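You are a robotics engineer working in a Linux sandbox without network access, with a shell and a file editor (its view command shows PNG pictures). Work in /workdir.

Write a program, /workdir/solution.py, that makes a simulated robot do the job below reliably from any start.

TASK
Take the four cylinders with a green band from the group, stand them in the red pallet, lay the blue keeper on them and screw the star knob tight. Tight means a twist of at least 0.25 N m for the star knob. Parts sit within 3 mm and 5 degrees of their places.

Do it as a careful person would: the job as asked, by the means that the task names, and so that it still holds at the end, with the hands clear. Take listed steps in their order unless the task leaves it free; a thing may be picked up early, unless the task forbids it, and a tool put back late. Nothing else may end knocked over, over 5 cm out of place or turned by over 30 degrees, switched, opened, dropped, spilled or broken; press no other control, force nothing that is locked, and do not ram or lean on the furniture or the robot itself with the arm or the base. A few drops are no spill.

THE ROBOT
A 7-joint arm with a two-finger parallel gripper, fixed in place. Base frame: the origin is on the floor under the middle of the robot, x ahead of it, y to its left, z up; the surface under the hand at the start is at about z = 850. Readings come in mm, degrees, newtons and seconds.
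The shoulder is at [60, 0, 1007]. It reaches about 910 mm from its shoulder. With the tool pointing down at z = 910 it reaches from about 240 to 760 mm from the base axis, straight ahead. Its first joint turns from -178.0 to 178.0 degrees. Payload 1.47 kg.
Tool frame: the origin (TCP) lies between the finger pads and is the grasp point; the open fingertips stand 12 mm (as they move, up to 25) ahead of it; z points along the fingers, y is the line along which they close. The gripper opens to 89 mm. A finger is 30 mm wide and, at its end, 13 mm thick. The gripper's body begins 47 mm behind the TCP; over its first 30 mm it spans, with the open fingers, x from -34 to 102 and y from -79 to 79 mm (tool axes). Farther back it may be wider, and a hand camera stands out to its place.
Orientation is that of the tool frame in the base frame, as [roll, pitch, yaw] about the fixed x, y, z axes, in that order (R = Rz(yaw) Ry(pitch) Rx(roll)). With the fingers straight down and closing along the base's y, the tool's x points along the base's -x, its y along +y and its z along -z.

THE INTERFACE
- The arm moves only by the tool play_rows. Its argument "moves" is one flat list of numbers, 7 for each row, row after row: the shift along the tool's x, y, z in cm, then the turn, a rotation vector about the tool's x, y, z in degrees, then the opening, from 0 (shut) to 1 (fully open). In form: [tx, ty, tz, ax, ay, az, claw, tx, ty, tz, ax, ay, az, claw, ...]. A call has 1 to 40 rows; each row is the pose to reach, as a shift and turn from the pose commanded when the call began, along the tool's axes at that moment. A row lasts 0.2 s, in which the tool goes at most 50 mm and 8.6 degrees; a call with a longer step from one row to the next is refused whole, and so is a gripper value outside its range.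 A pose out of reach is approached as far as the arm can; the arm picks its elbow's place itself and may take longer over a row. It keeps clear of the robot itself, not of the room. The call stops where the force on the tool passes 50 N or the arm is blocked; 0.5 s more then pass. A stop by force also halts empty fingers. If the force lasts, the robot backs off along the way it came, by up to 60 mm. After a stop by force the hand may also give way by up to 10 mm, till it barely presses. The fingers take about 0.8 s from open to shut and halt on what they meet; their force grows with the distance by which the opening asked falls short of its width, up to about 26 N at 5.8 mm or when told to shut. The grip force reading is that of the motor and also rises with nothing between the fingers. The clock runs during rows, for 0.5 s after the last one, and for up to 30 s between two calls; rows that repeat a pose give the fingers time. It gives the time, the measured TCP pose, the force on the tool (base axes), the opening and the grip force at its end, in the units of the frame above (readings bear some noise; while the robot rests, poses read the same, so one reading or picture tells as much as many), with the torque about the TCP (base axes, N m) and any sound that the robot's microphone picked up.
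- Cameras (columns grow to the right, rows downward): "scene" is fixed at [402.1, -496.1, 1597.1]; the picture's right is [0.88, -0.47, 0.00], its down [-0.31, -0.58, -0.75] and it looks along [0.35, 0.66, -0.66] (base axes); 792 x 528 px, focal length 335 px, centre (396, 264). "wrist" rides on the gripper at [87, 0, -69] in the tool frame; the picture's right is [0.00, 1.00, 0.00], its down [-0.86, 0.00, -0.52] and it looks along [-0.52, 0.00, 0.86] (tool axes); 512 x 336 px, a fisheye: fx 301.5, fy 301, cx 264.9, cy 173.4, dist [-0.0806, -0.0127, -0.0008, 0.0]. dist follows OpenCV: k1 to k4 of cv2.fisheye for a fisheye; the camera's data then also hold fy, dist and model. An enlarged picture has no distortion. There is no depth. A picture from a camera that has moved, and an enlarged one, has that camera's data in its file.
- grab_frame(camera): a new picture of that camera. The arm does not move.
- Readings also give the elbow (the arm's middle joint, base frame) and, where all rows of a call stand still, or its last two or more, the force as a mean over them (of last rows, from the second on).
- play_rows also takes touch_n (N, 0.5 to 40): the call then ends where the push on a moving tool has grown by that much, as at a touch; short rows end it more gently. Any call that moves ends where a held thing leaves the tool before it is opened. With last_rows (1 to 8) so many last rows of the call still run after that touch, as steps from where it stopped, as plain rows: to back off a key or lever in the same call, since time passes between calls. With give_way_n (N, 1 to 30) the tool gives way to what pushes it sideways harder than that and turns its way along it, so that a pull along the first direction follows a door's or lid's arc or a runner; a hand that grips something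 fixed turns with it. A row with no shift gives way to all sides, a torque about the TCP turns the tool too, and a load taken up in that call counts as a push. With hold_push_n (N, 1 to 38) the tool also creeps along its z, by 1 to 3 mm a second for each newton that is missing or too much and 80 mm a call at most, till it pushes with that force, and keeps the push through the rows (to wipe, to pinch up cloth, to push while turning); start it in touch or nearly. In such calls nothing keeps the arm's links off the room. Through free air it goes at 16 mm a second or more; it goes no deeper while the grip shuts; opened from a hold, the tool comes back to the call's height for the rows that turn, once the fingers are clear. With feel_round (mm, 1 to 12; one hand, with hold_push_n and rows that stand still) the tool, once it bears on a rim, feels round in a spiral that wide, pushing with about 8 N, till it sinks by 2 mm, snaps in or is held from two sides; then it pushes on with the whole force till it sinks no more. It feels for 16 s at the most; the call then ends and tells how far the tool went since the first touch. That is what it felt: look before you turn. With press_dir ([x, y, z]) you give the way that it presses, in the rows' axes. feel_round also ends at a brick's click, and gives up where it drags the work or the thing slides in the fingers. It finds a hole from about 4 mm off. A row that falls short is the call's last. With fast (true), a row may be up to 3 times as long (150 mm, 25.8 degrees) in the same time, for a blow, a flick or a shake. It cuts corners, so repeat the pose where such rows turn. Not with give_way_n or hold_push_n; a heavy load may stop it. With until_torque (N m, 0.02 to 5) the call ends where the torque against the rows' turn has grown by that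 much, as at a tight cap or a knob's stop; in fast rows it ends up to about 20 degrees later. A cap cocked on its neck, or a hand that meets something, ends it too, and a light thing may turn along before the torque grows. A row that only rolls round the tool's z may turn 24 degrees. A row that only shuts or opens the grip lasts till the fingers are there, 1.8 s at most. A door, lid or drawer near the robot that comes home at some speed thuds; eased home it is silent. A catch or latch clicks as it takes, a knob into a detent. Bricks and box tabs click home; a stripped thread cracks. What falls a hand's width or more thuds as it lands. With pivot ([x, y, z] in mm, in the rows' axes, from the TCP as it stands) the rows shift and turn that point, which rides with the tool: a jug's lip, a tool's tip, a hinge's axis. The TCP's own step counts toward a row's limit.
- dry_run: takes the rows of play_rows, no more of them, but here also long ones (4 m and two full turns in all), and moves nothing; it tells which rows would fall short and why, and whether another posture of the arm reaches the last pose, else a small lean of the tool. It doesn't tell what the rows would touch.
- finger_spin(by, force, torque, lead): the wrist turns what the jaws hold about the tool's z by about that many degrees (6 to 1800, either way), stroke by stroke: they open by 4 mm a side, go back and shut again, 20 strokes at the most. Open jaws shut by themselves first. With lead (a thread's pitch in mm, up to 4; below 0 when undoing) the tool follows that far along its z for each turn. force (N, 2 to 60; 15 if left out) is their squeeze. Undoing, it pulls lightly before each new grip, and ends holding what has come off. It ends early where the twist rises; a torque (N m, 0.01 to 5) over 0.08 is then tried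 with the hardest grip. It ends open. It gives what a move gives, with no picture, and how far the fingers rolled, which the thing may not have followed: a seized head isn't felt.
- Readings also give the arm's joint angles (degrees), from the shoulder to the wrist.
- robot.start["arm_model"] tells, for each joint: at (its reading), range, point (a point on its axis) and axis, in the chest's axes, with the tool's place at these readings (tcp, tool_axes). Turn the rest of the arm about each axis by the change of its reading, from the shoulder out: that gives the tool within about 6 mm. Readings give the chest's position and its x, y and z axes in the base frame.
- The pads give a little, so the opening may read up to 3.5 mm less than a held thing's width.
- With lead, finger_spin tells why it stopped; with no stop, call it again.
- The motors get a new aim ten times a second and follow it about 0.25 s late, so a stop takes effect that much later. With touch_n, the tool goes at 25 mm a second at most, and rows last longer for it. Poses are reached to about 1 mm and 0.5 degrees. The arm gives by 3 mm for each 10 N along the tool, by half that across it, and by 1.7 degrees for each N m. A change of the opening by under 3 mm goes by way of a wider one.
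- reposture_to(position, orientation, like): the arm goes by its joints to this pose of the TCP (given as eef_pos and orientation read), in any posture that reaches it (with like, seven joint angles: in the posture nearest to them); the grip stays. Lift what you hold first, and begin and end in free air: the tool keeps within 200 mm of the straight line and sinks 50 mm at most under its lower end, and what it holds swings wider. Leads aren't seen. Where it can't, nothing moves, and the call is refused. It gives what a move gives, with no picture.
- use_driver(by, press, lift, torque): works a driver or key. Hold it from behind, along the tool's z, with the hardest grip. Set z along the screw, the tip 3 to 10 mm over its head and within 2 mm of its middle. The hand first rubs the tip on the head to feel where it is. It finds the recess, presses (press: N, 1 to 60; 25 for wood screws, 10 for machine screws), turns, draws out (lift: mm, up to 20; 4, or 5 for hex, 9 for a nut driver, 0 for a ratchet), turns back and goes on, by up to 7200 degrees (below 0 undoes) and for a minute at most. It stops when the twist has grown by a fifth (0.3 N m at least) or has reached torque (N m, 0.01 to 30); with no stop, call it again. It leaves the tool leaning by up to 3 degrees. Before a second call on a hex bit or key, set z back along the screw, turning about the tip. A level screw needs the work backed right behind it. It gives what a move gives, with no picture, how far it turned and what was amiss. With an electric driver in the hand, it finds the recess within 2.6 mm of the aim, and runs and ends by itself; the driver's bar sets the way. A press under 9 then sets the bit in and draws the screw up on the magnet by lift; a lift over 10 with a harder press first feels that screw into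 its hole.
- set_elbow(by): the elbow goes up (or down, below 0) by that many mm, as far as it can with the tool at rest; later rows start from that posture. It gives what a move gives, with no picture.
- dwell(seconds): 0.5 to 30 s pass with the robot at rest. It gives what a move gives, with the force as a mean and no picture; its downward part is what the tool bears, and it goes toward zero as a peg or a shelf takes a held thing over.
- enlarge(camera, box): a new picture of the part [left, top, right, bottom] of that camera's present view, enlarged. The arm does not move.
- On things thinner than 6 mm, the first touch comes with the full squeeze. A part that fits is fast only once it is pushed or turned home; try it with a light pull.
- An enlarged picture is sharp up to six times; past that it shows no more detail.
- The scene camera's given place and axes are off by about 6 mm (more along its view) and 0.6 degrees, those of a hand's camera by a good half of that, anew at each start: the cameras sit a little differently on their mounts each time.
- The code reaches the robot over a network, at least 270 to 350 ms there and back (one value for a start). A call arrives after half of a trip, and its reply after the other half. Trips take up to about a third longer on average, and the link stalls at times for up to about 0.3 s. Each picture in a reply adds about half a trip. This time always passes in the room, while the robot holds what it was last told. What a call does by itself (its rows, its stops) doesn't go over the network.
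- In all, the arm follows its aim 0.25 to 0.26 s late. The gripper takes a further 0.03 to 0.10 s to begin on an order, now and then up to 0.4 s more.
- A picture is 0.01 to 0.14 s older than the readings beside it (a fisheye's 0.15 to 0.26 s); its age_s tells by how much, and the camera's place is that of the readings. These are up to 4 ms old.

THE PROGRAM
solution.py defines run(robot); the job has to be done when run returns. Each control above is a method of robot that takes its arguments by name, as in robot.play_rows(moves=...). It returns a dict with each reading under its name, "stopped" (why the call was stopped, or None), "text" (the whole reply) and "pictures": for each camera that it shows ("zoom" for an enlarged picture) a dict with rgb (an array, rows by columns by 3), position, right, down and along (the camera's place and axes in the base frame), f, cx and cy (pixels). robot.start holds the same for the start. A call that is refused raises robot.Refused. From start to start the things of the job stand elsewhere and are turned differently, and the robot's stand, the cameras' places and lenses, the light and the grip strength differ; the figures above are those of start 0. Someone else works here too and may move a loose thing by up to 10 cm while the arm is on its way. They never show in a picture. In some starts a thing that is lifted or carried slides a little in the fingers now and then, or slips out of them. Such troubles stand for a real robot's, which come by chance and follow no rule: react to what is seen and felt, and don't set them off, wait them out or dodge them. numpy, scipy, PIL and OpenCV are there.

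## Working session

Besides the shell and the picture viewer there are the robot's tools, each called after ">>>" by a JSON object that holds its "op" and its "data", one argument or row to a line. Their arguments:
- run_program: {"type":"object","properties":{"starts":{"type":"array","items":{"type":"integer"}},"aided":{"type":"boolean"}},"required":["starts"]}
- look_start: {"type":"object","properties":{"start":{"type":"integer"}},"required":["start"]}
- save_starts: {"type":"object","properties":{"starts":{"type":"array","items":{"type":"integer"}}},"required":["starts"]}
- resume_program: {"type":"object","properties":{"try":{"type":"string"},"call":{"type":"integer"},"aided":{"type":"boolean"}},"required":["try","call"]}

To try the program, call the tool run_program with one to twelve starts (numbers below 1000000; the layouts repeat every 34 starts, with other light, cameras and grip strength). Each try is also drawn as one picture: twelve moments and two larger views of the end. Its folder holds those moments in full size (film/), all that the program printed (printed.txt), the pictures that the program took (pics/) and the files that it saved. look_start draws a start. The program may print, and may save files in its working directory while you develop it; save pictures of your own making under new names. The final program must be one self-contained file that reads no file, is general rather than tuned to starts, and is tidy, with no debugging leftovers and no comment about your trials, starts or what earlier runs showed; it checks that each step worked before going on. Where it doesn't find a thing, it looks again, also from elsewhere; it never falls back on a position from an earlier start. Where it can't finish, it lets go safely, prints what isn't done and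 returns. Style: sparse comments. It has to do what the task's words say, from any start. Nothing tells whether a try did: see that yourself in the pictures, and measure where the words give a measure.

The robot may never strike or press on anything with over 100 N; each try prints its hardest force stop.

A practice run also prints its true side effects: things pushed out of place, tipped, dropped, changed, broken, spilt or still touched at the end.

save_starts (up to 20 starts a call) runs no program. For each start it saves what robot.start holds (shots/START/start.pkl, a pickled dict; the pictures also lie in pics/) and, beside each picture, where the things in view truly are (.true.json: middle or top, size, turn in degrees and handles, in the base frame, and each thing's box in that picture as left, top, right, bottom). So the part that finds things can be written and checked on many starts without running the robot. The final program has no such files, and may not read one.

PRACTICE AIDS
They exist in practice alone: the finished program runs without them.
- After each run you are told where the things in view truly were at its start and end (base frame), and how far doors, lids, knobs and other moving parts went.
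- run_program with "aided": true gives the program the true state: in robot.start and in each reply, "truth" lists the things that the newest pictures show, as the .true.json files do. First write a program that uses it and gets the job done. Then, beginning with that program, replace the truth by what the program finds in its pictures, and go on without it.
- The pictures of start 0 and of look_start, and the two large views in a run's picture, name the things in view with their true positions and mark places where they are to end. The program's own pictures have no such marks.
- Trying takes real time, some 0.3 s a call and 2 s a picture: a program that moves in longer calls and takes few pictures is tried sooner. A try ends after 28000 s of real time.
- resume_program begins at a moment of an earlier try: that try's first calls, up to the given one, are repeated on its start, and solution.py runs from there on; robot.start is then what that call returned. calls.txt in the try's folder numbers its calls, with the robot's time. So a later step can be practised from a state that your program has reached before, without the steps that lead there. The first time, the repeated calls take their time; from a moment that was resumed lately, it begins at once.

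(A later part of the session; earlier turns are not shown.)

```bash
cd /workdir && cat build.sh && wc -l src/*.py && cat src/a_base.py src/c_arm.py
```

```text
#!/bin/bash
cd /workdir
cat src/a_base.py src/b_vision.py src/b_world.py src/c_arm.py src/d_job.py > src/all.py
if [ "$1" = final ]; then cp src/all.py solution.py; else cat src/all.py $@ dev/wrap.py > solution.py; fi
python -m py_compile solution.py
  104 src/a_base.py
 1010 src/all.py
  266 src/b_vision.py
  138 src/b_world.py
   99 src/c_arm.py
  403 src/d_job.py
 2020 total
"""Loads the transfer pallet: four banded cylinders, the keeper, then the star knob.

Lengths are in mm and angles in degrees. A pose is a place p and a rotation matrix R.
"""
from itertools import product

import cv2
import numpy as np
from scipy.spatial.transform import Rotation

X, Y, Z = np.eye(3)
DOWN = np.diag([1.0, -1.0, -1.0])
TABLE = 850.0
SHOULDER = np.array([60.0, 0.0, 1006.5])
CAMERA = np.array([87.0, 0.0, -69.0])
FULL_OPENING = 88.8
MAX_TWIST = 150


class Setback(Exception):
    """A step did not work; the job goes on from a new survey."""


# ---------------------------------------------------------------- geometry

def turn(vector):
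    return Rotation.from_rotvec(vector, degrees=True).as_matrix()


def turn_of(R):
    return Rotation.from_matrix(R).as_rotvec(degrees=True)


def norm(v):
    return np.linalg.norm(v, axis=-1)


def unit(v):
    return v / np.maximum(norm(v), 1e-9)[..., None]


def wrap(angle, period=360):
    return (angle + period / 2) % period - period / 2


def at(p, z):
    return np.array([p[0], p[1], z], float)


def apart(a, b):
    return norm((a - b)[..., :2])


def swing(a, b):
    """The shortest turn, as a rotation vector, from direction a to direction b."""
    axis = np.cross(a, b)
    return unit(axis) * np.degrees(np.arctan2(norm(axis), a @ b))


def tilt_of(R):
    return np.degrees(np.arccos(np.clip(R[..., 2, 2], -1, 1)))


def yaw_of(R):
    return np.degrees(np.arctan2(R[..., 1, 0] - R[..., 0, 1], R[..., 0, 0] + R[..., 1, 1]))


def heading(p):
    return np.degrees(np.arctan2(p[..., 1], p[..., 0] - SHOULDER[0]))


def polar(angle, radius, z):
    return at(SHOULDER + turn(Z * angle) @ X * radius, z)


def hand(yaw, pitch=0.0):
    """Fingers down, the camera's side toward yaw and raised by pitch."""
    return turn(Z * yaw) @ turn(-Y * pitch) @ DOWN


def twist_of(p, R):
    """About the last joint's angle at this pose."""
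    return wrap(heading(p) - yaw_of(R @ DOWN))


def slack(p, R):
    """How far the pose lies within the arm's reach."""
    z = R[..., 2]
    wrist = p - 246.8 * z - SHOULDER
    along = (wrist * z).sum(-1)
    outer = 648.8 - np.hypot(along, norm(wrist - along[..., None] * z) - 76)
    return np.minimum(outer, np.minimum(apart(p, SHOULDER), norm(wrist[..., :2]) + 30) - 205)


def arc(p0, R0, p1, R1, bulge, count=36):
    """Poses round the robot that keep the wrist in range, bent by bulge (heading, radius)."""
    k = np.linspace(0, 1, count)[:, None]
    ends = [[heading(p), apart(p, SHOULDER), p[2], twist_of(p, R),
             *turn(-Z * heading(p)) @ swing(-Z, R[:, 2])] for p, R in ((p0, R0), (p1, R1))]
    way = (1 - k) * ends[0] + k * ends[1]
    way[:, :2] += np.sin(np.pi * k) * bulge
    about = turn(way[:, :1] * Z)
    ps = about[:, :, 0] * way[:, 1:2] + way[:, 2:3] * Z + at(SHOULDER, 0)
    return ps, about @ turn(way[:, 4:]) @ turn(-way[:, 3:4] * Z) @ DOWN


# ---------------------------------------------------------------- the arm

class Arm:
    """Moves in the base frame and keeps track of the measured and the commanded pose."""

    def __init__(self, robot):
        self.robot = robot
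        self.mount = np.r_[CAMERA, 0, 0, 0]
        self.offsets = []
        self.read(robot.start)
        self.sync()
        self.claw = 0.0 if robot.start["gripper_force"] > 10 else min(self.opening / FULL_OPENING, 1.0)

    def read(self, reply):
        model = self.robot.start["arm_model"]
        p = np.array(model["tcp"], float)
        for i in reversed(range(7)):
            R = turn(unit(np.array(model["axis"][i])) * (reply["joint angles"][i] - model["at"][i]))
            p = model["point"][i] + R @ (p - model["point"][i])
        # The joint angles are less noisy than the TCP reading, which gives their offset.
        self.offsets = self.offsets[-11:] + [reply["eef_pos"] - p]
        self.p = p + np.mean(self.offsets, axis=0)
        self.R = Rotation.from_euler("xyz", reply["orientation"], degrees=True).as_matrix()
        self.opening = reply["opening"]
        self.reply = reply
        return reply

    def call(self, control, **arguments):
        try:
            return self.read(getattr(self.robot, control)(**arguments))
        except self.robot.Refused as refusal:
            raise Setback(f"{control} was refused: {refusal}") from None

    def sync(self):
        self.aim_p, self.aim_R = self.p, self.R

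    @property
    def holding(self):
        return self.claw == 0 and self.opening > 8

    def follow(self, ps, Rs, step=40.0, **options):
        """Goes through these poses, easing in and out; tells whether it got to the last."""
        ps, Rs = np.array([self.aim_p, *ps]), np.array([self.aim_R, *Rs])
        shifts, turns = np.diff(ps, axis=0), turn_of(Rs[:-1].transpose(0, 2, 1) @ Rs[1:])
        marks = np.r_[0, np.cumsum(np.maximum(norm(shifts), norm(turns) * step / 8) + 1e-6)]
        pace = np.zeros(0)
        while pace.sum() < marks[-1]:
            k = np.arange(len(pace) + 1)
            pace = np.minimum(step, 1.5 * 1.7 ** np.minimum(k + 2, k[::-1]))
        way = np.interp(np.cumsum(pace) / pace.sum() * marks[-1], marks, np.arange(len(marks)))
        way = np.r_[way, way[-1], way[-1]]
        i = np.minimum(way.astype(int), len(shifts) - 1)
        share = (way - i)[:, None]
        ps, Rs = ps[i] + share * shifts[i], Rs[i] @ turn(share * turns[i])
        while len(ps):
            turns = turn_of(self.aim_R.T @ Rs[:40])
            count = int(np.cumprod(norm(turns) < 165).sum())
            rows = np.c_[(ps[:count] - self.aim_p) @ self.aim_R / 10, turns[:count], [self.claw] * count]
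            reply = self.call("play_rows", moves=rows.ravel().tolist(), **options)
            p, R, ps, Rs = ps[count - 1], Rs[count - 1], ps[count:], Rs[count:]
            miss = turn_of(R.T @ self.R)
            if reply["stopped"] or "out of reach" in reply["text"] or norm(self.p - p) > 12:
                self.sync()
                return False
            trust = 0.0 if len(ps) else 0.3
            self.aim_p, self.aim_R = p + trust * (self.p - p), R @ turn(trust * miss)
        return True

    def move(self, p, R=None, step=40.0, **options):
        return self.follow([p], [self.aim_R if R is None else R], step, **options)

    def set_fingers(self, width):
        self.claw = float(np.clip(width / FULL_OPENING, 0, 1))
        self.call("play_rows", moves=[0, 0, 0, 0, 0, 0, self.claw] * 4)

    def repose(self, p, R):
        """Goes by the joints, which also brings the elbow back to the top."""
        self.call("reposture_to", position=p.tolist(),
                  orientation=Rotation.from_matrix(R).as_euler("xyz", degrees=True).tolist(),
                  like=[float(heading(p)), 0, 0, 90, 0, 90, float(twist_of(p, R))])
        self.sync()
        if self.reply["stopped"]:
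            raise Setback(self.reply["stopped"])

    def look(self, point=None, size=0.0):
        """The whole picture, or an enlarged one that reaches by size round a point."""
        if point is None:
            picture = self.robot.grab_frame(camera="wrist")["pictures"]["wrist"]
            self.lens = View(picture, self.p, self.R, self.mount)
            return self.lens
        middle = np.array(self.lens.project(self.lens.p + self.lens.R @ self.R.T @ (point - self.p)))
        half = self.lens.picture["f"] * np.arctan2(size, norm(point - self.p - self.R @ CAMERA))
        corners = np.clip([middle - half, middle + half], 0, self.lens.rgb.shape[1::-1])
        if (corners[1] - corners[0]).min() < half / 2:
            raise Setback("the place to look at is out of view")
        picture = self.robot.enlarge(camera="wrist", box=corners.ravel().tolist())["pictures"]["zoom"]
        return View(picture, self.p, self.R, self.mount)
```

```bash
cd /workdir && cat src/d_job.py
```

```text
# ---------------------------------------------------------------- the job

SWEEP = ((90, 480), (50, 480), (10, 480), (-30, 480))
STATIONS = ((48, 560), (38, 380), (16, 560), (0, 380), (-16, 560), (-38, 380), (-48, 560))
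SPINS = [turn(Z * yaw) for yaw in range(0, 360, 10)]
DETOUR = 25.0
TIGHT = 0.4


class Job:
    def __init__(self, robot):
        self.arm = Arm(robot)
        self.chance = np.random.default_rng(1)
        self.middle = self.map = self.pallet = self.held = None
        self.ground = Ground([], 0 * RADII)
        self.calibrated = False
        self.loaded = []
        self.remaining = "the cylinders, the keeper and the knob"

    # ---- looking

    def overlook(self, angle, radius, z=1370.0, pitch=31.0):
        angle = np.clip(angle, -75, 100)
        R = hand(angle, pitch)
        self.arm.repose(polar(angle, radius, z) - R @ CAMERA, R)

    def scan(self, stations):
        views = []
        for angle, radius in stations:
            self.overlook(angle, radius)
            views.append(self.arm.look())
        return Survey(views)

    def survey(self):
        self.arm.set_fingers(FULL_OPENING)
        if self.middle is None:
            places = self.scan(SWEEP).places
            angles = [heading(p) for p in places[Pallet][:1] + places[Keeper][:1] + places[Cylinder][:3]]
            if not angles:
                raise Setback("no part is in view")
            self.middle = (min(angles) + max(angles)) / 2
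        shift = self.chance.uniform(-1, 1, 2) * (7, 20)
        self.map = self.scan([(self.middle + angle + shift[0], radius + shift[1]) for angle, radius in STATIONS])

    def inspect(self, place, size):
        """Enlarged views of a place from three sides."""
        distance = apart(place, SHOULDER)
        radius = np.clip(distance, 390, 560)
        views = []
        for side in np.array([-1, 0, 1]) * 230 / radius:
            pitch = 31 + np.degrees(np.arctan2(distance * np.cos(side) - radius, 1320 - place[2]))
            self.overlook(heading(place) + np.degrees(side), radius, 1320, np.clip(pitch, 12, 40))
            views.append(self.arm.look(place, size))
        return views

    @staticmethod
    def identify(kind, place, views):
        """The best fit among the ways that this kind of part can rest."""
        best = kind(place)
        for guesses, spread in kind.rests(place):
            rough = [guess.fitted(views, spread, (14, 9, 5, 3)) for guess in guesses]
            rough.sort(key=lambda part: -part.support.mean())
            best = max([best] + [part.fitted(views, spread, (3, 2, 1.5)) for part in rough[:3]],
                       key=lambda part: part.support.mean())
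            if best.support.mean() > 0.65:
                break
        return best

    def find(self, kind, places):
        for place in places[:4]:
            place = at(place, TABLE + (45 if kind is Cylinder else 20))
            part = self.identify(kind, place, self.inspect(place, kind.SIZE))
            if part.seen and all(norm(part.t - seat.t) > 6 for seat in self.seats(kind)):
                return part
        raise Setback(f"the {kind.NAME} was not found")

    def seats(self, kind):
        pallet = self.pallet
        if kind is Cylinder:
            return [Cylinder(pallet.t + pallet.R @ p + (Pallet.FLOOR + Cylinder.HALF) * Z) for p in Pallet.POCKETS]
        return [kind(pallet.t + (Keeper.SEAT + Keeper.TOP * (kind is Knob)) * Z, pallet.R)]

    def review(self):
        """Finds the pallet and what sits in its places."""
        for place in self.map.places[Pallet][:3]:
            views = self.inspect(at(place, TABLE + 70), Pallet.SIZE)
            pallet = self.identify(Pallet, place, views)
            if pallet.seen:
                break
        else:
            raise Setback("the pallet was not found")
        known = self.pallet
        if not known or apart(known.t, pallet.t) > 2 or abs(wrap(yaw_of(known.R) - yaw_of(pallet.R), 90)) > 1.5:
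            self.pallet = pallet
        self.loaded = [seat for seat in self.seats(Keeper) if self.sits(seat, views)]
        self.loaded += [seat for seat in self.seats(Cylinder) if self.loaded or self.sits(seat, views)]
        return views

    @staticmethod
    def sits(seat, views):
        part = seat.fitted(views, (3, 3, 5, 1.5, 1.5, 3))
        return part.support.max() > 0.4 and norm(part.t - seat.t) < 6 and tilt_of(part.R) < 4

    def calibrate(self, views):
        """Finds the camera's true mount from views of the pallet with the wrist turned all round."""
        angle = heading(self.pallet.t)
        place = polar(angle, np.clip(apart(self.pallet.t, SHOULDER), 250, 615), TABLE + 235)
        for twist in (135, 45, -45, -135):
            self.travel(place, hand(angle - twist))
            views.append(self.arm.look(self.pallet.t + 27 * Z, 140))
        before = self.arm.mount.copy()
        pallet = self.pallet.fitted(views, (5, 5, 0.1, 0.01, 0.01, 3), (10, 6, 4, 2.5, 1.5, 1.5),
                                    mount_spread=(4, 4, 4, 0.4, 0.4, 0.4))
        if np.median(pallet.support) < 0.5:
            self.arm.mount[:] = before
            raise Setback("the views of the pallet do not agree")
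        self.pallet, self.calibrated = pallet, True
        self.withdraw()

    def chart(self, parts=(), without=None):
        """The ground with the pallet, the standing tubes and these parts on it."""
        outline = self.pallet.solids()[0]
        near_pallet = cv2.dilate(footprint(outline), disc(15))
        tubes = [tube for tube in self.map.tubes
                 if not lookup(near_pallet, tube.t) and (without is None or apart(tube.t, without.t) > 30)]
        solids = [s for part in (self.pallet, *self.loaded, *tubes, *parts) for s in part.solids()]
        keepers = [at(p, TABLE) for p in self.map.places[Keeper][:1] if not isinstance(without, Keeper)]
        knobs = [at(p, TABLE) for p in self.map.places[Knob][:1] if not isinstance(without, Knob)]
        solids += [p + drum(85, 0, 46) for p in keepers if not lookup(near_pallet, p)]
        solids += [p + drum(22, 0, 35) for p in knobs if not lookup(near_pallet, p)]
        return Ground(solids, self.map.clutter * (1 - cv2.dilate(near_pallet, disc(25))))

    # ---- moving

    def in_hand(self):
        return type(self.held)(self.arm.p + self.arm.R @ self.held.t, self.arm.R @ self.held.R)

    def take_on(self, part):
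        self.held = type(part)((part.t - self.arm.p) @ self.arm.R, self.arm.R.T @ part.R)

    def travel(self, p, R):
        arm = self.arm
        cloud = np.vstack([gripper(arm.opening)] + (self.held.solids() if self.held else []))
        ps, Rs = self.ground.route(arm.aim_p, arm.aim_R, p, R, cloud, low=bool(self.held))
        if ps[0, 2] > arm.aim_p[2] + 3:
            self.require(arm.move(ps[0], step=12), "rising")
        if self.held:
            self.require(arm.follow([*ps[1:], p], [*Rs[1:], R], 20, touch_n=4), "carrying")
        else:
            self.require(arm.follow([*ps[1:], p], [*Rs[1:], R], 30), "travelling")

    def require(self, done, doing):
        if not done:
            raise Setback(f"the arm {'was stopped' if self.arm.reply['stopped'] else 'fell short'} while {doing}")

    def withdraw(self):
        """Takes the empty hand straight up from the work, then to where it can move freely."""
        arm = self.arm
        if arm.p[2] < TABLE + 290:
            angle = np.clip(heading(arm.p), -75, 100)
            self.travel(polar(angle, np.clip(apart(arm.p, SHOULDER), 350, 540), TABLE + 310), hand(angle))

    def settle(self, p, R):
        for _ in range(3):
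            self.require(self.arm.move(p, R, step=10), "aligning")
            if norm(self.arm.p - p) < 0.8:
                break

    # ---- picking up

    @staticmethod
    def grasps(part):
        """Tool poses that hold the part, each with the part as it then lies in the hand."""
        kind = type(part)
        ends = [part.R] + ([part.R @ DOWN] if kind is Cylinder else [])
        for R in [R for R in ends if kind is not Cylinder or tilt_of(R) < 120]:
            axis, tilt = R[:, 2], tilt_of(R)
            if 20 < tilt < 160:
                yaws = np.degrees(np.arctan2(axis[1], axis[0])) + np.array([0, 180])
            else:
                yaws = np.degrees(np.arctan2(R[1, 0], R[0, 0])) + np.arange(0, 360, 60 if kind is Knob else 10)
            hold = part.t + axis * (8 if kind is Knob and tilt > 120 else kind.HOLD)
            floor = TABLE + 2
            if kind is Keeper or kind is Knob and tilt > 160:
                floor = part.solids()[0][:, 2].max() - 2 * (kind is Keeper)
            for yaw in yaws:
                level = np.degrees(np.arctan2(-axis @ turn(Z * yaw) @ X, axis[2]))
                for pitch in level % 5 + np.arange(-60, 60, 5):
                    if tilt < 20 and abs(pitch) > 35:
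                        continue
                    tool = hand(yaw, pitch)
                    p = hold - kind.DEPTH * tool[:, 2]
                    lowest = p[2] + 23.5 * tool[2, 2] - 15 * abs(tool[2, 0])
                    p = p + max(0, floor + 1 - lowest) * Z
                    yield p, tool, pitch, wrap(level - pitch), kind((part.t - p) @ tool, tool.T @ R)

    def placings(self, held, goals, lift):
        """The tool poses that bring the held part to each goal, and their costs."""
        Rs = np.array([goal.R @ held.R.T for goal in goals])
        ps = np.array([goal.t for goal in goals]) - Rs @ held.t
        costs = self.ground.cost(ps, Rs, gripper(held.WIDTH + 14), lift)
        return ps, Rs, costs - np.array([apart(goal.t, SHOULDER) for goal in goals]) / 40

    def choose_grasp(self, part, goals):
        options = list(self.grasps(part))
        ps, Rs, pitches, slants, helds = zip(*options)
        ps, Rs, pitches, slants = np.array(ps), np.array(Rs), np.array(pitches), np.array(slants)
        costs = self.ground.cost(ps, Rs, gripper(part.WIDTH + 22), 70) + (pitches / 22) ** 2 + (slants / 18) ** 2
        costs += self.chance.uniform(0, 0.5, len(costs))
        onward = {}
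        for slant in np.unique(np.round(slants[np.isfinite(costs)])):
            held = helds[np.flatnonzero(np.round(slants) == slant)[0]]
            onward[slant] = np.inf if slant and type(part) is Knob else self.placings(held, goals, 65)[2].min()
        if not onward:
            raise Setback(f"the {part.NAME} cannot be gripped where it is")
        limit = DETOUR - max(apart(goal.t, SHOULDER) for goal in goals) / 40
        best = np.argmin(costs + [min(onward.get(slant, np.inf), limit) for slant in np.round(slants)])
        return ps[best], Rs[best], helds[best]

    def pick(self, part, goals):
        arm = self.arm
        self.ground = self.chart(without=part)
        p, R, held = self.choose_grasp(part, goals)
        clear, self.ground = self.ground, self.chart([part], without=part)
        arm.set_fingers(part.WIDTH + 22)
        top = np.vstack(part.solids())[:, 2].max()
        above = at(p, top + 40)
        self.travel(above, R)
        part = type(part)(p + R @ held.t, R @ held.R)
        closer = part.fitted([arm.look(part.t, part.SIZE)], (4, 4, 0.7, 0.7, 0.7, 4))
        if closer.support[0] < 0.45:
            raise Setback(f"the {part.NAME} is no longer where it was")
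        if type(part) is Knob:
            R = turn(Z * yaw_of(closer.R @ part.R.T)) @ R
        p = closer.t - R @ held.t
        self.settle(at(p, above[2]), R)
        self.require(arm.move(p, R, step=5, touch_n=4), f"reaching for the {part.NAME}")
        self.take_on(closer)
        self.held.t[1] = held.t[1]
        arm.set_fingers(0)
        if not arm.holding:
            raise Setback(f"the fingers closed beside the {part.NAME}")
        self.ground = clear
        self.require(arm.move(arm.aim_p + 26 * Z, step=6), "lifting")
        self.examine()

    def examine(self):
        """Measures how the part lies between the fingers now."""
        arm = self.arm
        if not arm.holding:
            raise Setback(f"the {self.held.NAME} has left the fingers")
        part = self.in_hand()
        view = arm.look(part.t, part.SIZE * 0.7)
        best = part
        for slide, angle in ((0, 0), (12, 0), (25, 0), (35, 0), *product((0, 20), (15, -15, 30, -30, 45, -45))):
            R = turn(arm.R[:, 1] * angle)
            guess = type(part)(arm.p + R @ (part.t - arm.p) - slide * Z, R @ part.R)
            fit = guess.fitted([view], (5, 0.4, 5, 0.7, 6, 3), (8, 5, 3, 2, 1.5), axes=arm.R)
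            best = max(best, fit, key=lambda part: part.support[0])
            if best.seen:
                break
        if best.support[0] > 0.3:
            self.take_on(best)
        return view

    # ---- setting down

    def release(self):
        arm, part = self.arm, self.in_hand()
        arm.set_fingers(arm.opening + 15)
        self.held = None
        self.ground = self.chart([part], without=part)
        self.rise(np.vstack(part.solids())[:, 2].max() + 35)

    def rise(self, z):
        arm = self.arm
        while z > arm.aim_p[2] and slack(at(arm.aim_p, z), arm.aim_R) < 2:
            z -= 3
        if z > arm.aim_p[2]:
            self.require(arm.move(at(arm.aim_p, z), step=10), "rising")

    def set_aside(self):
        """Stands the held part on a free spot, as nearly upright as the hand can turn it."""
        arm, held = self.arm, self.held
        part = self.in_hand()
        room = cv2.distanceTransform(self.map.bare, cv2.DIST_L2, 5) * CELL - norm(held.SOLIDS[0][:, :2]).max()
        merit = np.minimum(room, 70) * 3 - apart(GRID, part.t) - 3 * np.maximum(abs(RADII - 480) - 140, 0)
        spots = peaks(np.float32(np.where(room > 15, merit, -1e4)), -1e3, 50)[:5]
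        side = unit(at(arm.R[:, 1], 0))
        upright = turn(swing(part.R[:, 2], Z)) @ part.R
        for tilt in (0, 10, -10, 60, -60, 75, -75, 90, -90):
            R = turn(side * tilt) @ upright
            low = (np.vstack(held.SOLIDS) @ R.T)[:, 2].min()
            goals = [type(held)(at(spot, TABLE - low + 4), spin @ R) for spot in spots for spin in SPINS]
            if not goals:
                break
            ps, Rs, costs = self.placings(held, goals, 65)
            costs += apart(ps, arm.p) / 25 + abs(twist_of(ps, Rs) - twist_of(arm.p, arm.R)) / 100
            costs[tilt_of(Rs @ DOWN) > 62] = np.inf
            if np.isfinite(costs.min()):
                p, R = ps[costs.argmin()], Rs[costs.argmin()]
                self.travel(p + 22 * Z, R)
                self.examine()
                if not tilt:
                    R = turn(swing(self.in_hand().R[:, 2], Z)) @ arm.R
                    self.require(arm.move(arm.aim_p, R, step=10), "aligning")
                arm.move(p - 16 * Z, R, step=1.5, touch_n=4)
                return self.release()
        raise Setback(f"there is no free spot for the {held.NAME}")

    def insert(self, kind, goals, entry, push):
        """Takes the held part to the best goal and lowers it in; tells whether it could."""
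        arm = self.arm
        ps, Rs, costs = self.placings(self.held, goals, 65)
        best = costs.argmin()
        if not np.isfinite(costs[best]) or kind is Knob and tilt_of(self.held.R @ DOWN) > 6:
            return False
        goal = goals[best]
        self.travel(ps[best] + (entry + 12) * Z, Rs[best])
        for nudge in (0 * X, 0 * X, X, -X, Y, -Y):
            view = self.examine()
            pallet = self.pallet.fitted([view], (1, 1, 0.01, 0.01, 0.01, 0.5), (6, 4, 2.5, 1.5))
            if kind is Cylinder:
                if pallet.support[0] < 0.12:
                    raise Setback("the pallet is no longer where it was")
                goal = kind(pallet.t + pallet.R @ self.pallet.R.T @ (goal.t - self.pallet.t), goal.R)
                self.pallet = pallet
            R = goal.R @ self.held.R.T
            p = goal.t - R @ self.held.t + 1.5 * R @ nudge
            self.settle(p + (entry + 5) * Z, R)
            arm.move(p - 4 * Z, R, step=1.5, touch_n=push)
            self.examine()
            if self.in_hand().t[2] < goal.t[2] + 4:
                return True
            self.require(arm.move(p + (entry + 12) * Z, R, step=6), "backing out")
        raise Setback(f"the {kind.NAME} does not go into its place")

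    # ---- the steps

    def load(self, kind, places, seats, spins, entry, push):
        goals = [kind(seat.t, spin @ seat.R) for seat in seats for spin in spins]
        self.pick(self.find(kind, places), goals)
        if self.insert(kind, goals, entry, push):
            return True
        self.set_aside()
        return False

    def advance(self):
        """Does the next step that the pallet needs; tells whether the job is finished."""
        self.survey()
        views = self.review()
        self.ground = self.chart()
        if not self.calibrated:
            self.calibrate(views)
        empty = [seat for seat in self.seats(Cylinder) if all(apart(seat.t, other.t) > 5 for other in self.loaded)]
        if empty:
            self.remaining = f"{len(empty)} cylinder(s), the keeper and the knob"
            places = [p for p in self.map.places[Cylinder] if all(apart(p, seat.t) > 40 for seat in self.loaded)]
            places[:len(empty)] = sorted(places[:len(empty)], key=lambda p: apart(p, SHOULDER))
            if self.load(Cylinder, places, empty, SPINS, Pallet.TOP - Pallet.FLOOR, 12):
                self.release()
        elif len(self.loaded) == 4:
            self.remaining = "the keeper and the knob"
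            if self.load(Keeper, self.map.places[Keeper], self.seats(Keeper), SPINS[::9], Pallet.STUD - Keeper.SEAT, 8):
                self.release()
        else:
            self.remaining = "the knob"
            return self.fasten(views)
        return False

    def fasten(self, views):
        seat = Knob(self.pallet.t + (Pallet.STUD - 6) * Z)
        if self.load(Knob, self.map.places[Knob], [seat], SPINS, 6, 3):
            return True
        return False

    def recover(self):
        """Leaves the hand empty and clear of the work."""
        arm = self.arm
        if self.held and arm.holding:
            self.rise(arm.p[2] + 20)
            self.examine()
            self.set_aside()
        self.held = None
        if arm.claw == 0:
            arm.set_fingers(70)
        self.rise(TABLE + 160)


def run(robot):
    job = Job(robot)
    for _ in range(14):
        try:
            job.recover()
            job.withdraw()
            if job.advance():
                print("Done: four cylinders and the keeper are on the pallet, and the knob is tight.")
                return
        except Setback as setback:
            print(f"Setback: {setback}.")
    print(f"Not done: {job.remaining}.")
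```

```bash
cd /workdir && cat src/b_vision.py src/b_world.py
```

```text
# ---------------------------------------------------------------- pictures

class View:
    """A wrist picture with the tool's pose; mount is the camera's place and turn on the tool."""

    def __init__(self, picture, p, R, mount):
        self.picture, self.p, self.R, self.mount = picture, p, R, mount
        self.rgb = np.float32(picture["rgb"])
        if picture.get("dist") is not None:
            v, u = np.indices(self.rgb.shape[:2])
            side, below = abs(u - picture["cx"]), v - picture["cy"]
            fingers = (below > 40) & (side > 105 - 0.2 * below) & (side < 110 + 0.9 * below)
            self.rgb[fingers | (np.hypot(side, below) > 262)] = np.nan

    @property
    def eye(self):
        return self.p + self.R @ self.mount[:3]

    def project(self, points):
        c = self.picture
        axes = np.array([c["right"], c["down"], c["along"]]) @ turn(self.R @ self.mount[3:]).T
        x, y, z = np.moveaxis((points - self.eye) @ axes.T, -1, 0)
        if c.get("dist") is None:
            scale = 1 / np.maximum(z, 1e-3)
        else:
            r = np.hypot(x, y) + 1e-9
            angle = np.arctan2(r, z)
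            scale = angle * np.polyval([*c["dist"][::-1], 1], np.minimum(angle, 1.2) ** 2) / r
        return c["cx"] + c["f"] * x * scale - 0.5, c["cy"] + c.get("fy", c["f"]) * y * scale - 0.5

    def sample(self, points):
        u, v = np.float32(self.project(points))
        return cv2.remap(self.rgb, u, v, cv2.INTER_LINEAR, borderValue=(np.nan,) * 3)


def tint(rgb, colour):
    """Rises by about 1 on entering a patch of that colour."""
    r, g, b = np.moveaxis(rgb, -1, 0)
    total = r + g + b + 25
    if colour == "dark":
        return -np.log(total) / 0.45
    excess, scale = {"red": (r - g, 0.14), "green": (g - np.maximum(r, b), 0.1),
                     "blue": (b - r - 0.13 * total, 0.16), "brass": (np.minimum(r, g) - b, 0.12)}[colour]
    return np.clip(excess / total / scale, 0, 1.5)


def find_edges(view, edge, colour, reach):
    """Searches across a model edge; gives the directions, how far off it lies, found, and in view."""
    points, along, outward = edge
    rays = points - view.eye
    across = unit(np.cross(along, rays))
    across *= np.sign((across * outward).sum(1))[:, None]
    step = max(0.7 * norm(rays).mean() / view.picture["f"], reach / 12, 0.15)
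    count = int(reach / step) + 7
    offsets = np.arange(-count, count + 1) * step
    rgb = view.sample(points[:, None] + offsets[:, None] * across[:, None])
    in_view = np.isfinite(rgb).all((1, 2))
    rgb = np.nan_to_num(rgb)
    inside = tint(rgb, colour)
    inside = (inside[:, 1:] + inside[:, :-1]) / 2
    drop = inside[:, :-5] - inside[:, 5:]
    best = (np.minimum(drop, 1.3) * (1 - 0.3 * abs(offsets[3:-3]) / offsets[-1]))[:, 2:-2].argmax(1) + 2
    rows, near = np.arange(len(points)), best[:, None] + np.arange(-2, 8)
    weights = norm(np.diff(rgb, axis=1))[rows[:, None], near] ** 2 + 1e-6
    off = (weights * (offsets[near] + step / 2)).sum(1) / weights.sum(1)
    return across, off, in_view & (drop[rows, best] > 0.6), in_view


# An edge is an array of three rows: its points, their tangents and their outward directions.

def circle(radius, count=36, centre=(0, 0)):
    angle = np.linspace(0, 2 * np.pi, count + 1)
    return np.c_[centre[0] + radius * np.cos(angle), centre[1] + radius * np.sin(angle), 0 * angle]


def fourfold(quarter):
    return np.vstack([quarter @ turn(Z * 90 * i).T for i in range(4)] + [quarter[:1]])


def rim(polygon, z):
    along = unit(np.diff(polygon, axis=0))
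    return np.array([(polygon[1:] + polygon[:-1]) / 2 + z * Z, along, np.cross(along, Z)])


def facing(edge, eye):
    return (unit(eye - edge[0]) * edge[2]).sum(1)


def prism(polygon, z0, z1, eye):
    """The two ends' share of an upright prism's silhouette."""
    edge = rim(polygon, 0)
    upper = (facing(edge, eye) > 0) != (eye[2] > (z0 + z1) / 2)
    edge[0, :, 2] = np.where(upper, z1, z0)
    edge[2, :, 2] = np.where(upper, 1, -1)
    return edge


def flanks(radius, z0, z1, eye, count=4):
    """The two straight lines of a drum's silhouette."""
    half = np.arccos(radius / max(norm(eye[:2]), radius))
    angle = np.arctan2(eye[1], eye[0]) + np.repeat([-half, half], count)
    outward = np.c_[np.cos(angle), np.sin(angle), 0 * angle]
    heights = np.tile(np.linspace(z0, z1, count + 2)[1:-1], 2)
    return np.array([radius * outward + heights[:, None] * Z, 0 * outward + Z, outward])


def drum(radius, z0, z1):
    rings = np.vstack([circle(r, 8 + int(r / 2)) for r in np.arange(radius, 0, -20)])
    return np.vstack([rings + z * Z for z in np.linspace(z0, z1, 2 + int((z1 - z0) / 25))])


# ---------------------------------------------------------------- parts

class Part:
    """A thing with a pose (t, R), found by fitting its edges to pictures."""

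    def __init__(self, t, R=np.eye(3)):
        self.t, self.R, self.support = np.array(t, float), R, np.zeros(1)

    @property
    def seen(self):
        return self.support.max() > 0.55

    def solids(self):
        return [points @ self.R.T + self.t for points in self.SOLIDS]

    def fitted(self, views, spread, reaches=(8, 5, 3, 2, 1.5), axes=np.eye(3), mount_spread=(1e-3,) * 6):
        """A copy moved onto the edges in the views; its support is the share matched in each.

        The spreads tell how far the pose (along and about axes) and the camera's mount may
        change. Every view may also be shifted a little, as the arm's readings are noisy.
        """
        part = type(self)(self.t, self.R)
        noise = [(0.002 * norm(v.eye - self.t) if len(views) > 1 else 1e-3) for v in views]
        prior = np.r_[spread, mount_spread, np.repeat(noise, 3)] ** -2.0
        state = np.zeros(len(prior))
        for reach in reaches:
            slopes, errors, owners, in_view = [], [], [], np.zeros(len(views))
            for i, view in enumerate(views):
                own = slice(12 + 3 * i, 15 + 3 * i)
                for colour, edge in self.edges(part.R.T @ (view.eye - part.t)):
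                    if not edge.size:
                        continue
                    edge = edge @ part.R.T
                    edge[0] += part.t - state[own]
                    across, off, found, visible = find_edges(view, edge, colour, reach)
                    slope = np.zeros((len(off), len(state)))
                    slope[:, :12] = np.c_[
                        across @ axes, np.radians(np.cross(edge[0] - part.t, across)) @ axes,
                        -across @ view.R, np.radians(np.cross(across, edge[0] - view.eye)) @ view.R]
                    slope[:, own] = -across
                    slopes.append(slope[found])
                    errors.append(off[found])
                    owners += [i] * found.sum()
                    in_view[i] += visible.sum()
            slopes, errors, change = np.vstack(slopes), np.concatenate(errors), 0 * state
            for width in (1, 0.5, 0.25, 0.15, 0.15):
                weights = (0.3 * reach * (1 + ((errors - slopes @ change) / (width * reach)) ** 2)) ** -2
                change = np.linalg.solve(slopes.T @ (slopes * weights[:, None]) + np.diag(prior),
                                         slopes.T @ (weights * errors) - prior * state)
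            state += change
            part.t, part.R = part.t + axes @ change[:3], turn(axes @ change[3:6]) @ part.R
            views[0].mount += change[6:12]
        matched = np.bincount(np.int64(owners), abs(errors - slopes @ change) < 0.8, len(views))
        part.support = matched / np.maximum(in_view, 30)
        return part


class Pallet(Part):
    """Origin: the middle of its underside."""
    NAME, SIZE = "pallet", 150
    TOP, FLOOR, STUD = 27.0, 12.0, 172.0
    OUTLINE = fourfold(np.array([[x, -89.8, 0] for x in np.linspace(-89.8, 89.8, 15)[:-1]]))
    POCKETS = fourfold(np.array([[45.0, 45.0, 0]]))[:4]
    SOLIDS = [np.vstack([OUTLINE, OUTLINE + TOP * Z]), drum(8, 0, STUD)]

    def edges(self, eye):
        sides = rim(self.OUTLINE, self.TOP)
        holes = np.hstack([rim(circle(24.55, 24, pocket), self.TOP) for pocket in self.POCKETS])
        return [("red", sides[:, facing(sides, eye) < 0]), ("dark", holes[:, facing(holes, eye) > 0.15])]

    @classmethod
    def rests(cls, place):
        yield [cls(at(place, TABLE), turn(Z * yaw)) for yaw in range(0, 90, 15)], (9, 9, 0.1, 0.01, 0.01, 9)


class Tube(Part):
    """Any of the cylinders. Origin: its middle; both ends are alike."""
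    RADIUS, HALF = 23.5, 59.0
    SOLIDS = [drum(RADIUS, -HALF, HALF)]

    def edges(self, eye):
        dark = [flanks(self.RADIUS, -self.HALF, self.HALF, eye, 6)]
        if abs(eye[2]) > self.HALF + 0.4 * norm(eye[:2]):
            end = rim(circle(23.3, 20), np.sign(eye[2]) * 57.7)
            dark.append(end[:, facing(end, eye) < 0])
            if norm(eye[:2]) > 0.25 * abs(eye[2]):
                dark.append(rim(circle(17.8, 20), np.sign(eye[2]) * 58))
        return [("dark", np.hstack(dark))]


class Cylinder(Tube):
    NAME, SIZE = "banded cylinder", 95
    WIDTH, HOLD, DEPTH = 47, 28.0, 3.0
    BAND = 12.55

    def edges(self, eye):
        borders = np.hstack([rim(circle(self.RADIUS, 56), z) for z in (-self.BAND, self.BAND)])
        borders = borders[:, (unit(at(eye, 0)) * borders[2]).sum(1) > 0.55]
        borders[2] = borders[0] * Z / self.BAND
        return [("green", borders), *super().edges(eye)]

    @classmethod
    def rests(cls, place):
        yield [cls(at(place, TABLE + cls.HALF))], (12, 12, 3, 1, 1, 0.01)
        yield [cls(at(place, TABLE + cls.RADIUS), turn(Z * yaw) @ turn(Y * 90))
               for yaw in range(0, 180, 20)], (12, 12, 6, 4, 4, 15)


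class Keeper(Part):
    """Origin: under its middle, level with the ends of its spigots."""
    NAME, SIZE = "keeper", 115
    WIDTH, HOLD, DEPTH = 32, 32.0, 13.0
    SEAT, PLATE, TOP = 118.0, 19.0, 40.0
    ARM = np.vstack([[[x, -20.9, 0] for x in np.linspace(20.9, 63.1, 7)[:-1]],
                     circle(20.9, 24)[:13] @ turn(-Z * 90).T + 63.1 * X,
                     [[x, 20.9, 0] for x in np.linspace(63.1, 20.9, 7)[1:-1]]])
    OUTLINE = fourfold(ARM @ turn(Z * 45).T)
    SOLIDS = [drum(84, 0, PLATE), drum(16, 0, TOP)]

    def edges(self, eye):
        return [("blue", prism(self.OUTLINE, 13, self.PLATE, eye))]

    @classmethod
    def rests(cls, place):
        yield [cls(at(place, TABLE + 3), turn(Z * yaw)) for yaw in range(0, 90, 15)], (9, 9, 5, 4, 4, 9)


class Knob(Part):
    """Origin: the mouth of its bore; a lobe points along x."""
    NAME, SIZE = "star knob", 55
    WIDTH, HOLD, DEPTH = 42, 23.5, 13.5
    BOSS, UNDER, UPPER, TOP = 9.9, 17.6, 29.1, 30.5
    OUTLINE = circle(1, 72) * (18.9 + 2.43 * np.cos(np.linspace(0, 12 * np.pi, 73)))[:, None]
    SOLIDS = [drum(21, UNDER, TOP), drum(BOSS, 0, UNDER)]

    def edges(self, eye):
        star = prism(self.OUTLINE, self.UNDER, self.UPPER, eye)
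        boss = np.hstack([prism(circle(self.BOSS, 24), 0, self.UNDER, eye), flanks(self.BOSS, 0, self.UNDER, eye)])
        points = boss[0]
        crossing = points + (eye - points) * ((self.UNDER - points[:, 2]) / (eye[2] - points[:, 2]))[:, None]
        boss = boss[:, (points[:, 2] < self.UNDER - 1) & (norm(crossing[:, :2]) > 21.4)]
        dot = rim(circle(5.9, 24), self.TOP)
        return [("dark", np.hstack([star, boss])), ("brass", dot[:, unit(eye - dot[0])[:, 2] > 0.3])]

    @classmethod
    def rests(cls, place):
        def resting(R):
            low = (np.vstack(cls.SOLIDS) @ R.T)[:, 2].min()
            return cls(at(place - R[:, 2] * 20, TABLE + 1 - low), R)
        for tilt in (0, 180):
            yield [resting(turn(Z * yaw) @ turn(X * tilt)) for yaw in (0, 20, 40)], (6, 6, 4, 4, 4, 15)
        for tilt in (60, 90):
            yield [resting(turn(Z * yaw) @ turn(X * tilt)) for yaw in range(0, 360, 30)], (6, 6, 3, 12, 12, 15)


# ---------------------------------------------------------------- maps of the table

CELL = 2.5
GRID = np.moveaxis(np.mgrid[-400:1000:CELL, -850:950:CELL, 0:1][..., 0], 0, -1)
RADII = apart(GRID, SHOULDER)
MARGINS = (3, 7, 12, 20)


def cells(points):
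    index = np.rint((points[..., :2] - GRID[0, 0, :2]) / CELL).astype(np.int32)
    return np.clip(index, 0, np.array(RADII.shape, np.int32) - 1)


def lookup(layer, points):
    index = cells(points)
    return layer[index[..., 0], index[..., 1]]


def footprint(points):
    return cv2.fillConvexPoly(np.zeros(RADII.shape, np.uint8), cv2.convexHull(cells(points))[..., ::-1], 1)


def disc(outer, inner=-1.0):
    count = int(outer / CELL)
    r = CELL * np.hypot(*np.mgrid[-count:count + 1, -count:count + 1])
    return np.uint8((r > inner) & (r <= outer))


def blurred(layer, outer, inner=-1.0):
    kernel = disc(outer, inner)
    return cv2.filter2D(np.float32(layer), -1, kernel / kernel.sum())


def peaks(score, least, spacing=35):
    """The places of a map's maxima, best first."""
    found = (score > least) & (score == cv2.dilate(score, disc(spacing / 2)))
    places = []
    for p in GRID[found][np.argsort(-score[found])]:
        if all(apart(p, other) > spacing for other in places):
            places.append(p)
    return places


class Survey:
    """What several pictures from above show when they are laid onto level planes."""

    def __init__(self, views):
        foot, low, middle, high = (np.array([v.sample(GRID + (TABLE + z) * Z) for v in views])
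                                   for z in (6, 24, 56, 112))
        white = np.array([np.nanpercentile(plane[RADII < 800], 85, axis=0) for plane in low])[:, None, None]

        def mean(layers, weights=1.0):
            return np.nansum(layers * weights, 0) / ((np.isfinite(layers) * weights).sum(0) + 1e-3)

        def patch(planes, colour, inside, around):
            layer = mean(tint(planes, colour))
            return blurred(layer, inside) - blurred(layer, 1.3 * around, around)

        def darkness(planes):
            return np.clip((0.52 - (planes / white)[..., ::2].max(-1)) / 0.22, 0, 1)

        warm = np.fmin.reduce((foot / white) @ (X - Z)) > 0.055
        self.clutter = np.uint8(blurred(warm, 30) > 0.35)
        self.bare = cv2.medianBlur(np.uint8(np.fmax.reduce((foot / white).min(-1)) > 0.72), 5) * (1 - self.clutter)
        table = footprint(GRID[cv2.erode(self.bare, disc(20)) > 0]) * (abs(RADII - 550) < 330)

        # The tubes mirror the table when seen from steeply above, so slanting views count most.
        slant = np.array([np.clip(apart(GRID, v.eye) / 200, 0.2, 1) ** 4 for v in views])
        solid = np.min([darkness(planes) for planes in (foot, middle, high)], axis=0)
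        tubes = [Tube(at(p, TABLE + Tube.HALF)).fitted(views, (6, 6, 0.5, 0.1, 0.1, 0.01), (9, 5, 3, 2))
                 for p in peaks(blurred(mean(solid, slant), 20) * table, 0.25)]
        self.tubes = [tube for tube in tubes if np.sort(tube.support)[-2:].sum() > 0.38]

        dark = np.nan_to_num(np.fmin.reduce(darkness(low)), nan=0.5)
        knobs = blurred(dark, 17, 8) - blurred(dark, 31, 25) + 3 * patch(low, "brass", 7, 15)
        knobs *= table * (blurred(self.clutter, 35) < 0.5)
        self.places = {Pallet: peaks(patch(low, "red", 90, 130) * table, 0.3, 90),
                       Cylinder: peaks(patch(middle, "green", 24, 45) * table, 0.03, 45),
                       Keeper: peaks(patch(low, "blue", 50, 90) * table, 0.3, 90),
                       Knob: [p for p in peaks(knobs, 0.3) if all(apart(p, t.t) > 35 for t in self.tubes)]}


def box(xs, ys, zs, spacing=12):
    axes = [np.linspace(a, b, 2 + int(abs(b - a) / spacing)) for a, b in (xs, ys, zs)]
    return np.array([p for p in product(*axes) if any(v in (a[0], a[-1]) for v, a in zip(p, axes))])


def gripper(opening):
    """Points on the hand, in the tool frame."""
    inner, tip = opening / 2, np.interp(opening, [30, 47, 89], [23.5, 21, 12])
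    finger = np.vstack([box((-15, 15), (inner, inner + 14), (-15, tip)),
                        box((-17, 17), (inner, inner + 28), (-47, -15))])
    return np.vstack([finger, finger * (1, -1, 1), box((-34, 34), (-79, 79), (-85, -47)),
                      box((34, 105), (-30, 30), (-95, -48)), box((-42, 42), (-45, 45), (-230, -85), 30)])


class Ground:
    """The heights of all that stands on the table, widened by each of the MARGINS."""

    def __init__(self, solids, clutter):
        top = np.float32(TABLE + 150 * clutter)
        for points in solids:
            top = np.maximum(top, footprint(points) * np.float32(points[:, 2].max()))
        wide = [cv2.dilate(top, disc(margin)) for margin in MARGINS]
        self.layers = np.dstack([w + (w > TABLE) * margin / 2 for w, margin in zip(wide, MARGINS)])

    def shortfall(self, ps, Rs, cloud):
        """How far each pose has to rise for the cloud to clear everything, for each margin."""
        points = ps[:, None] + cloud @ Rs.transpose(0, 2, 1)
        return (lookup(self.layers, points) - points[..., 2:]).max(1)

    def cost(self, ps, Rs, cloud, lift):
        """Of working at each pose, coming from lift above it."""
        room = (self.shortfall(ps, Rs, cloud) < 0).sum(1)
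        twist = abs(twist_of(ps, Rs)) / MAX_TWIST
        reach = np.minimum(slack(ps, Rs), slack(ps + lift * Z, Rs))
        cost = np.array([np.inf, 14, 6, 2, 0])[room] + twist ** 4 + np.clip(20 - reach, 0, 20) / 8
        return np.where((twist < 1) & (reach > 4), cost, np.inf)

    def route(self, p0, R0, p1, R1, cloud, low):
        """A way above everything; a low one keeps a load close over the table."""
        best = np.inf, None, None
        for bulge in sorted(product((0, -9, 9, -18, 18), (0, -60, 60, -130, 130, -210)), key=lambda b: norm(b)):
            ps, Rs = arc(p0, R0, p1, R1, bulge)
            rises = self.shortfall(ps, Rs, cloud) + (26 if low else 12)
            along = np.r_[0, np.cumsum(apart(ps[1:], ps[:-1]))]
            for rise, penalty in zip(rises.T, (900, 400, 120, 0)):
                z = ps[:, 2] + (rise if low else np.maximum(rise, 0))
                z = (z - 1.5 * np.maximum(abs(along[:, None] - along) - 15, 0)).max(1)
                way = np.c_[ps[:, :2], z]
                cost = penalty + along[-1] + abs(np.diff(np.r_[p0[2], z, p1[2]])).sum() + low * 3 * z.mean()
                if cost < best[0] and slack(way, Rs).min() > 2 and heading(way).max() < 110:
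                    best = cost, way, Rs
        if best[1] is None:
            raise Setback("there is no free way within reach")
        return best[1:]
```

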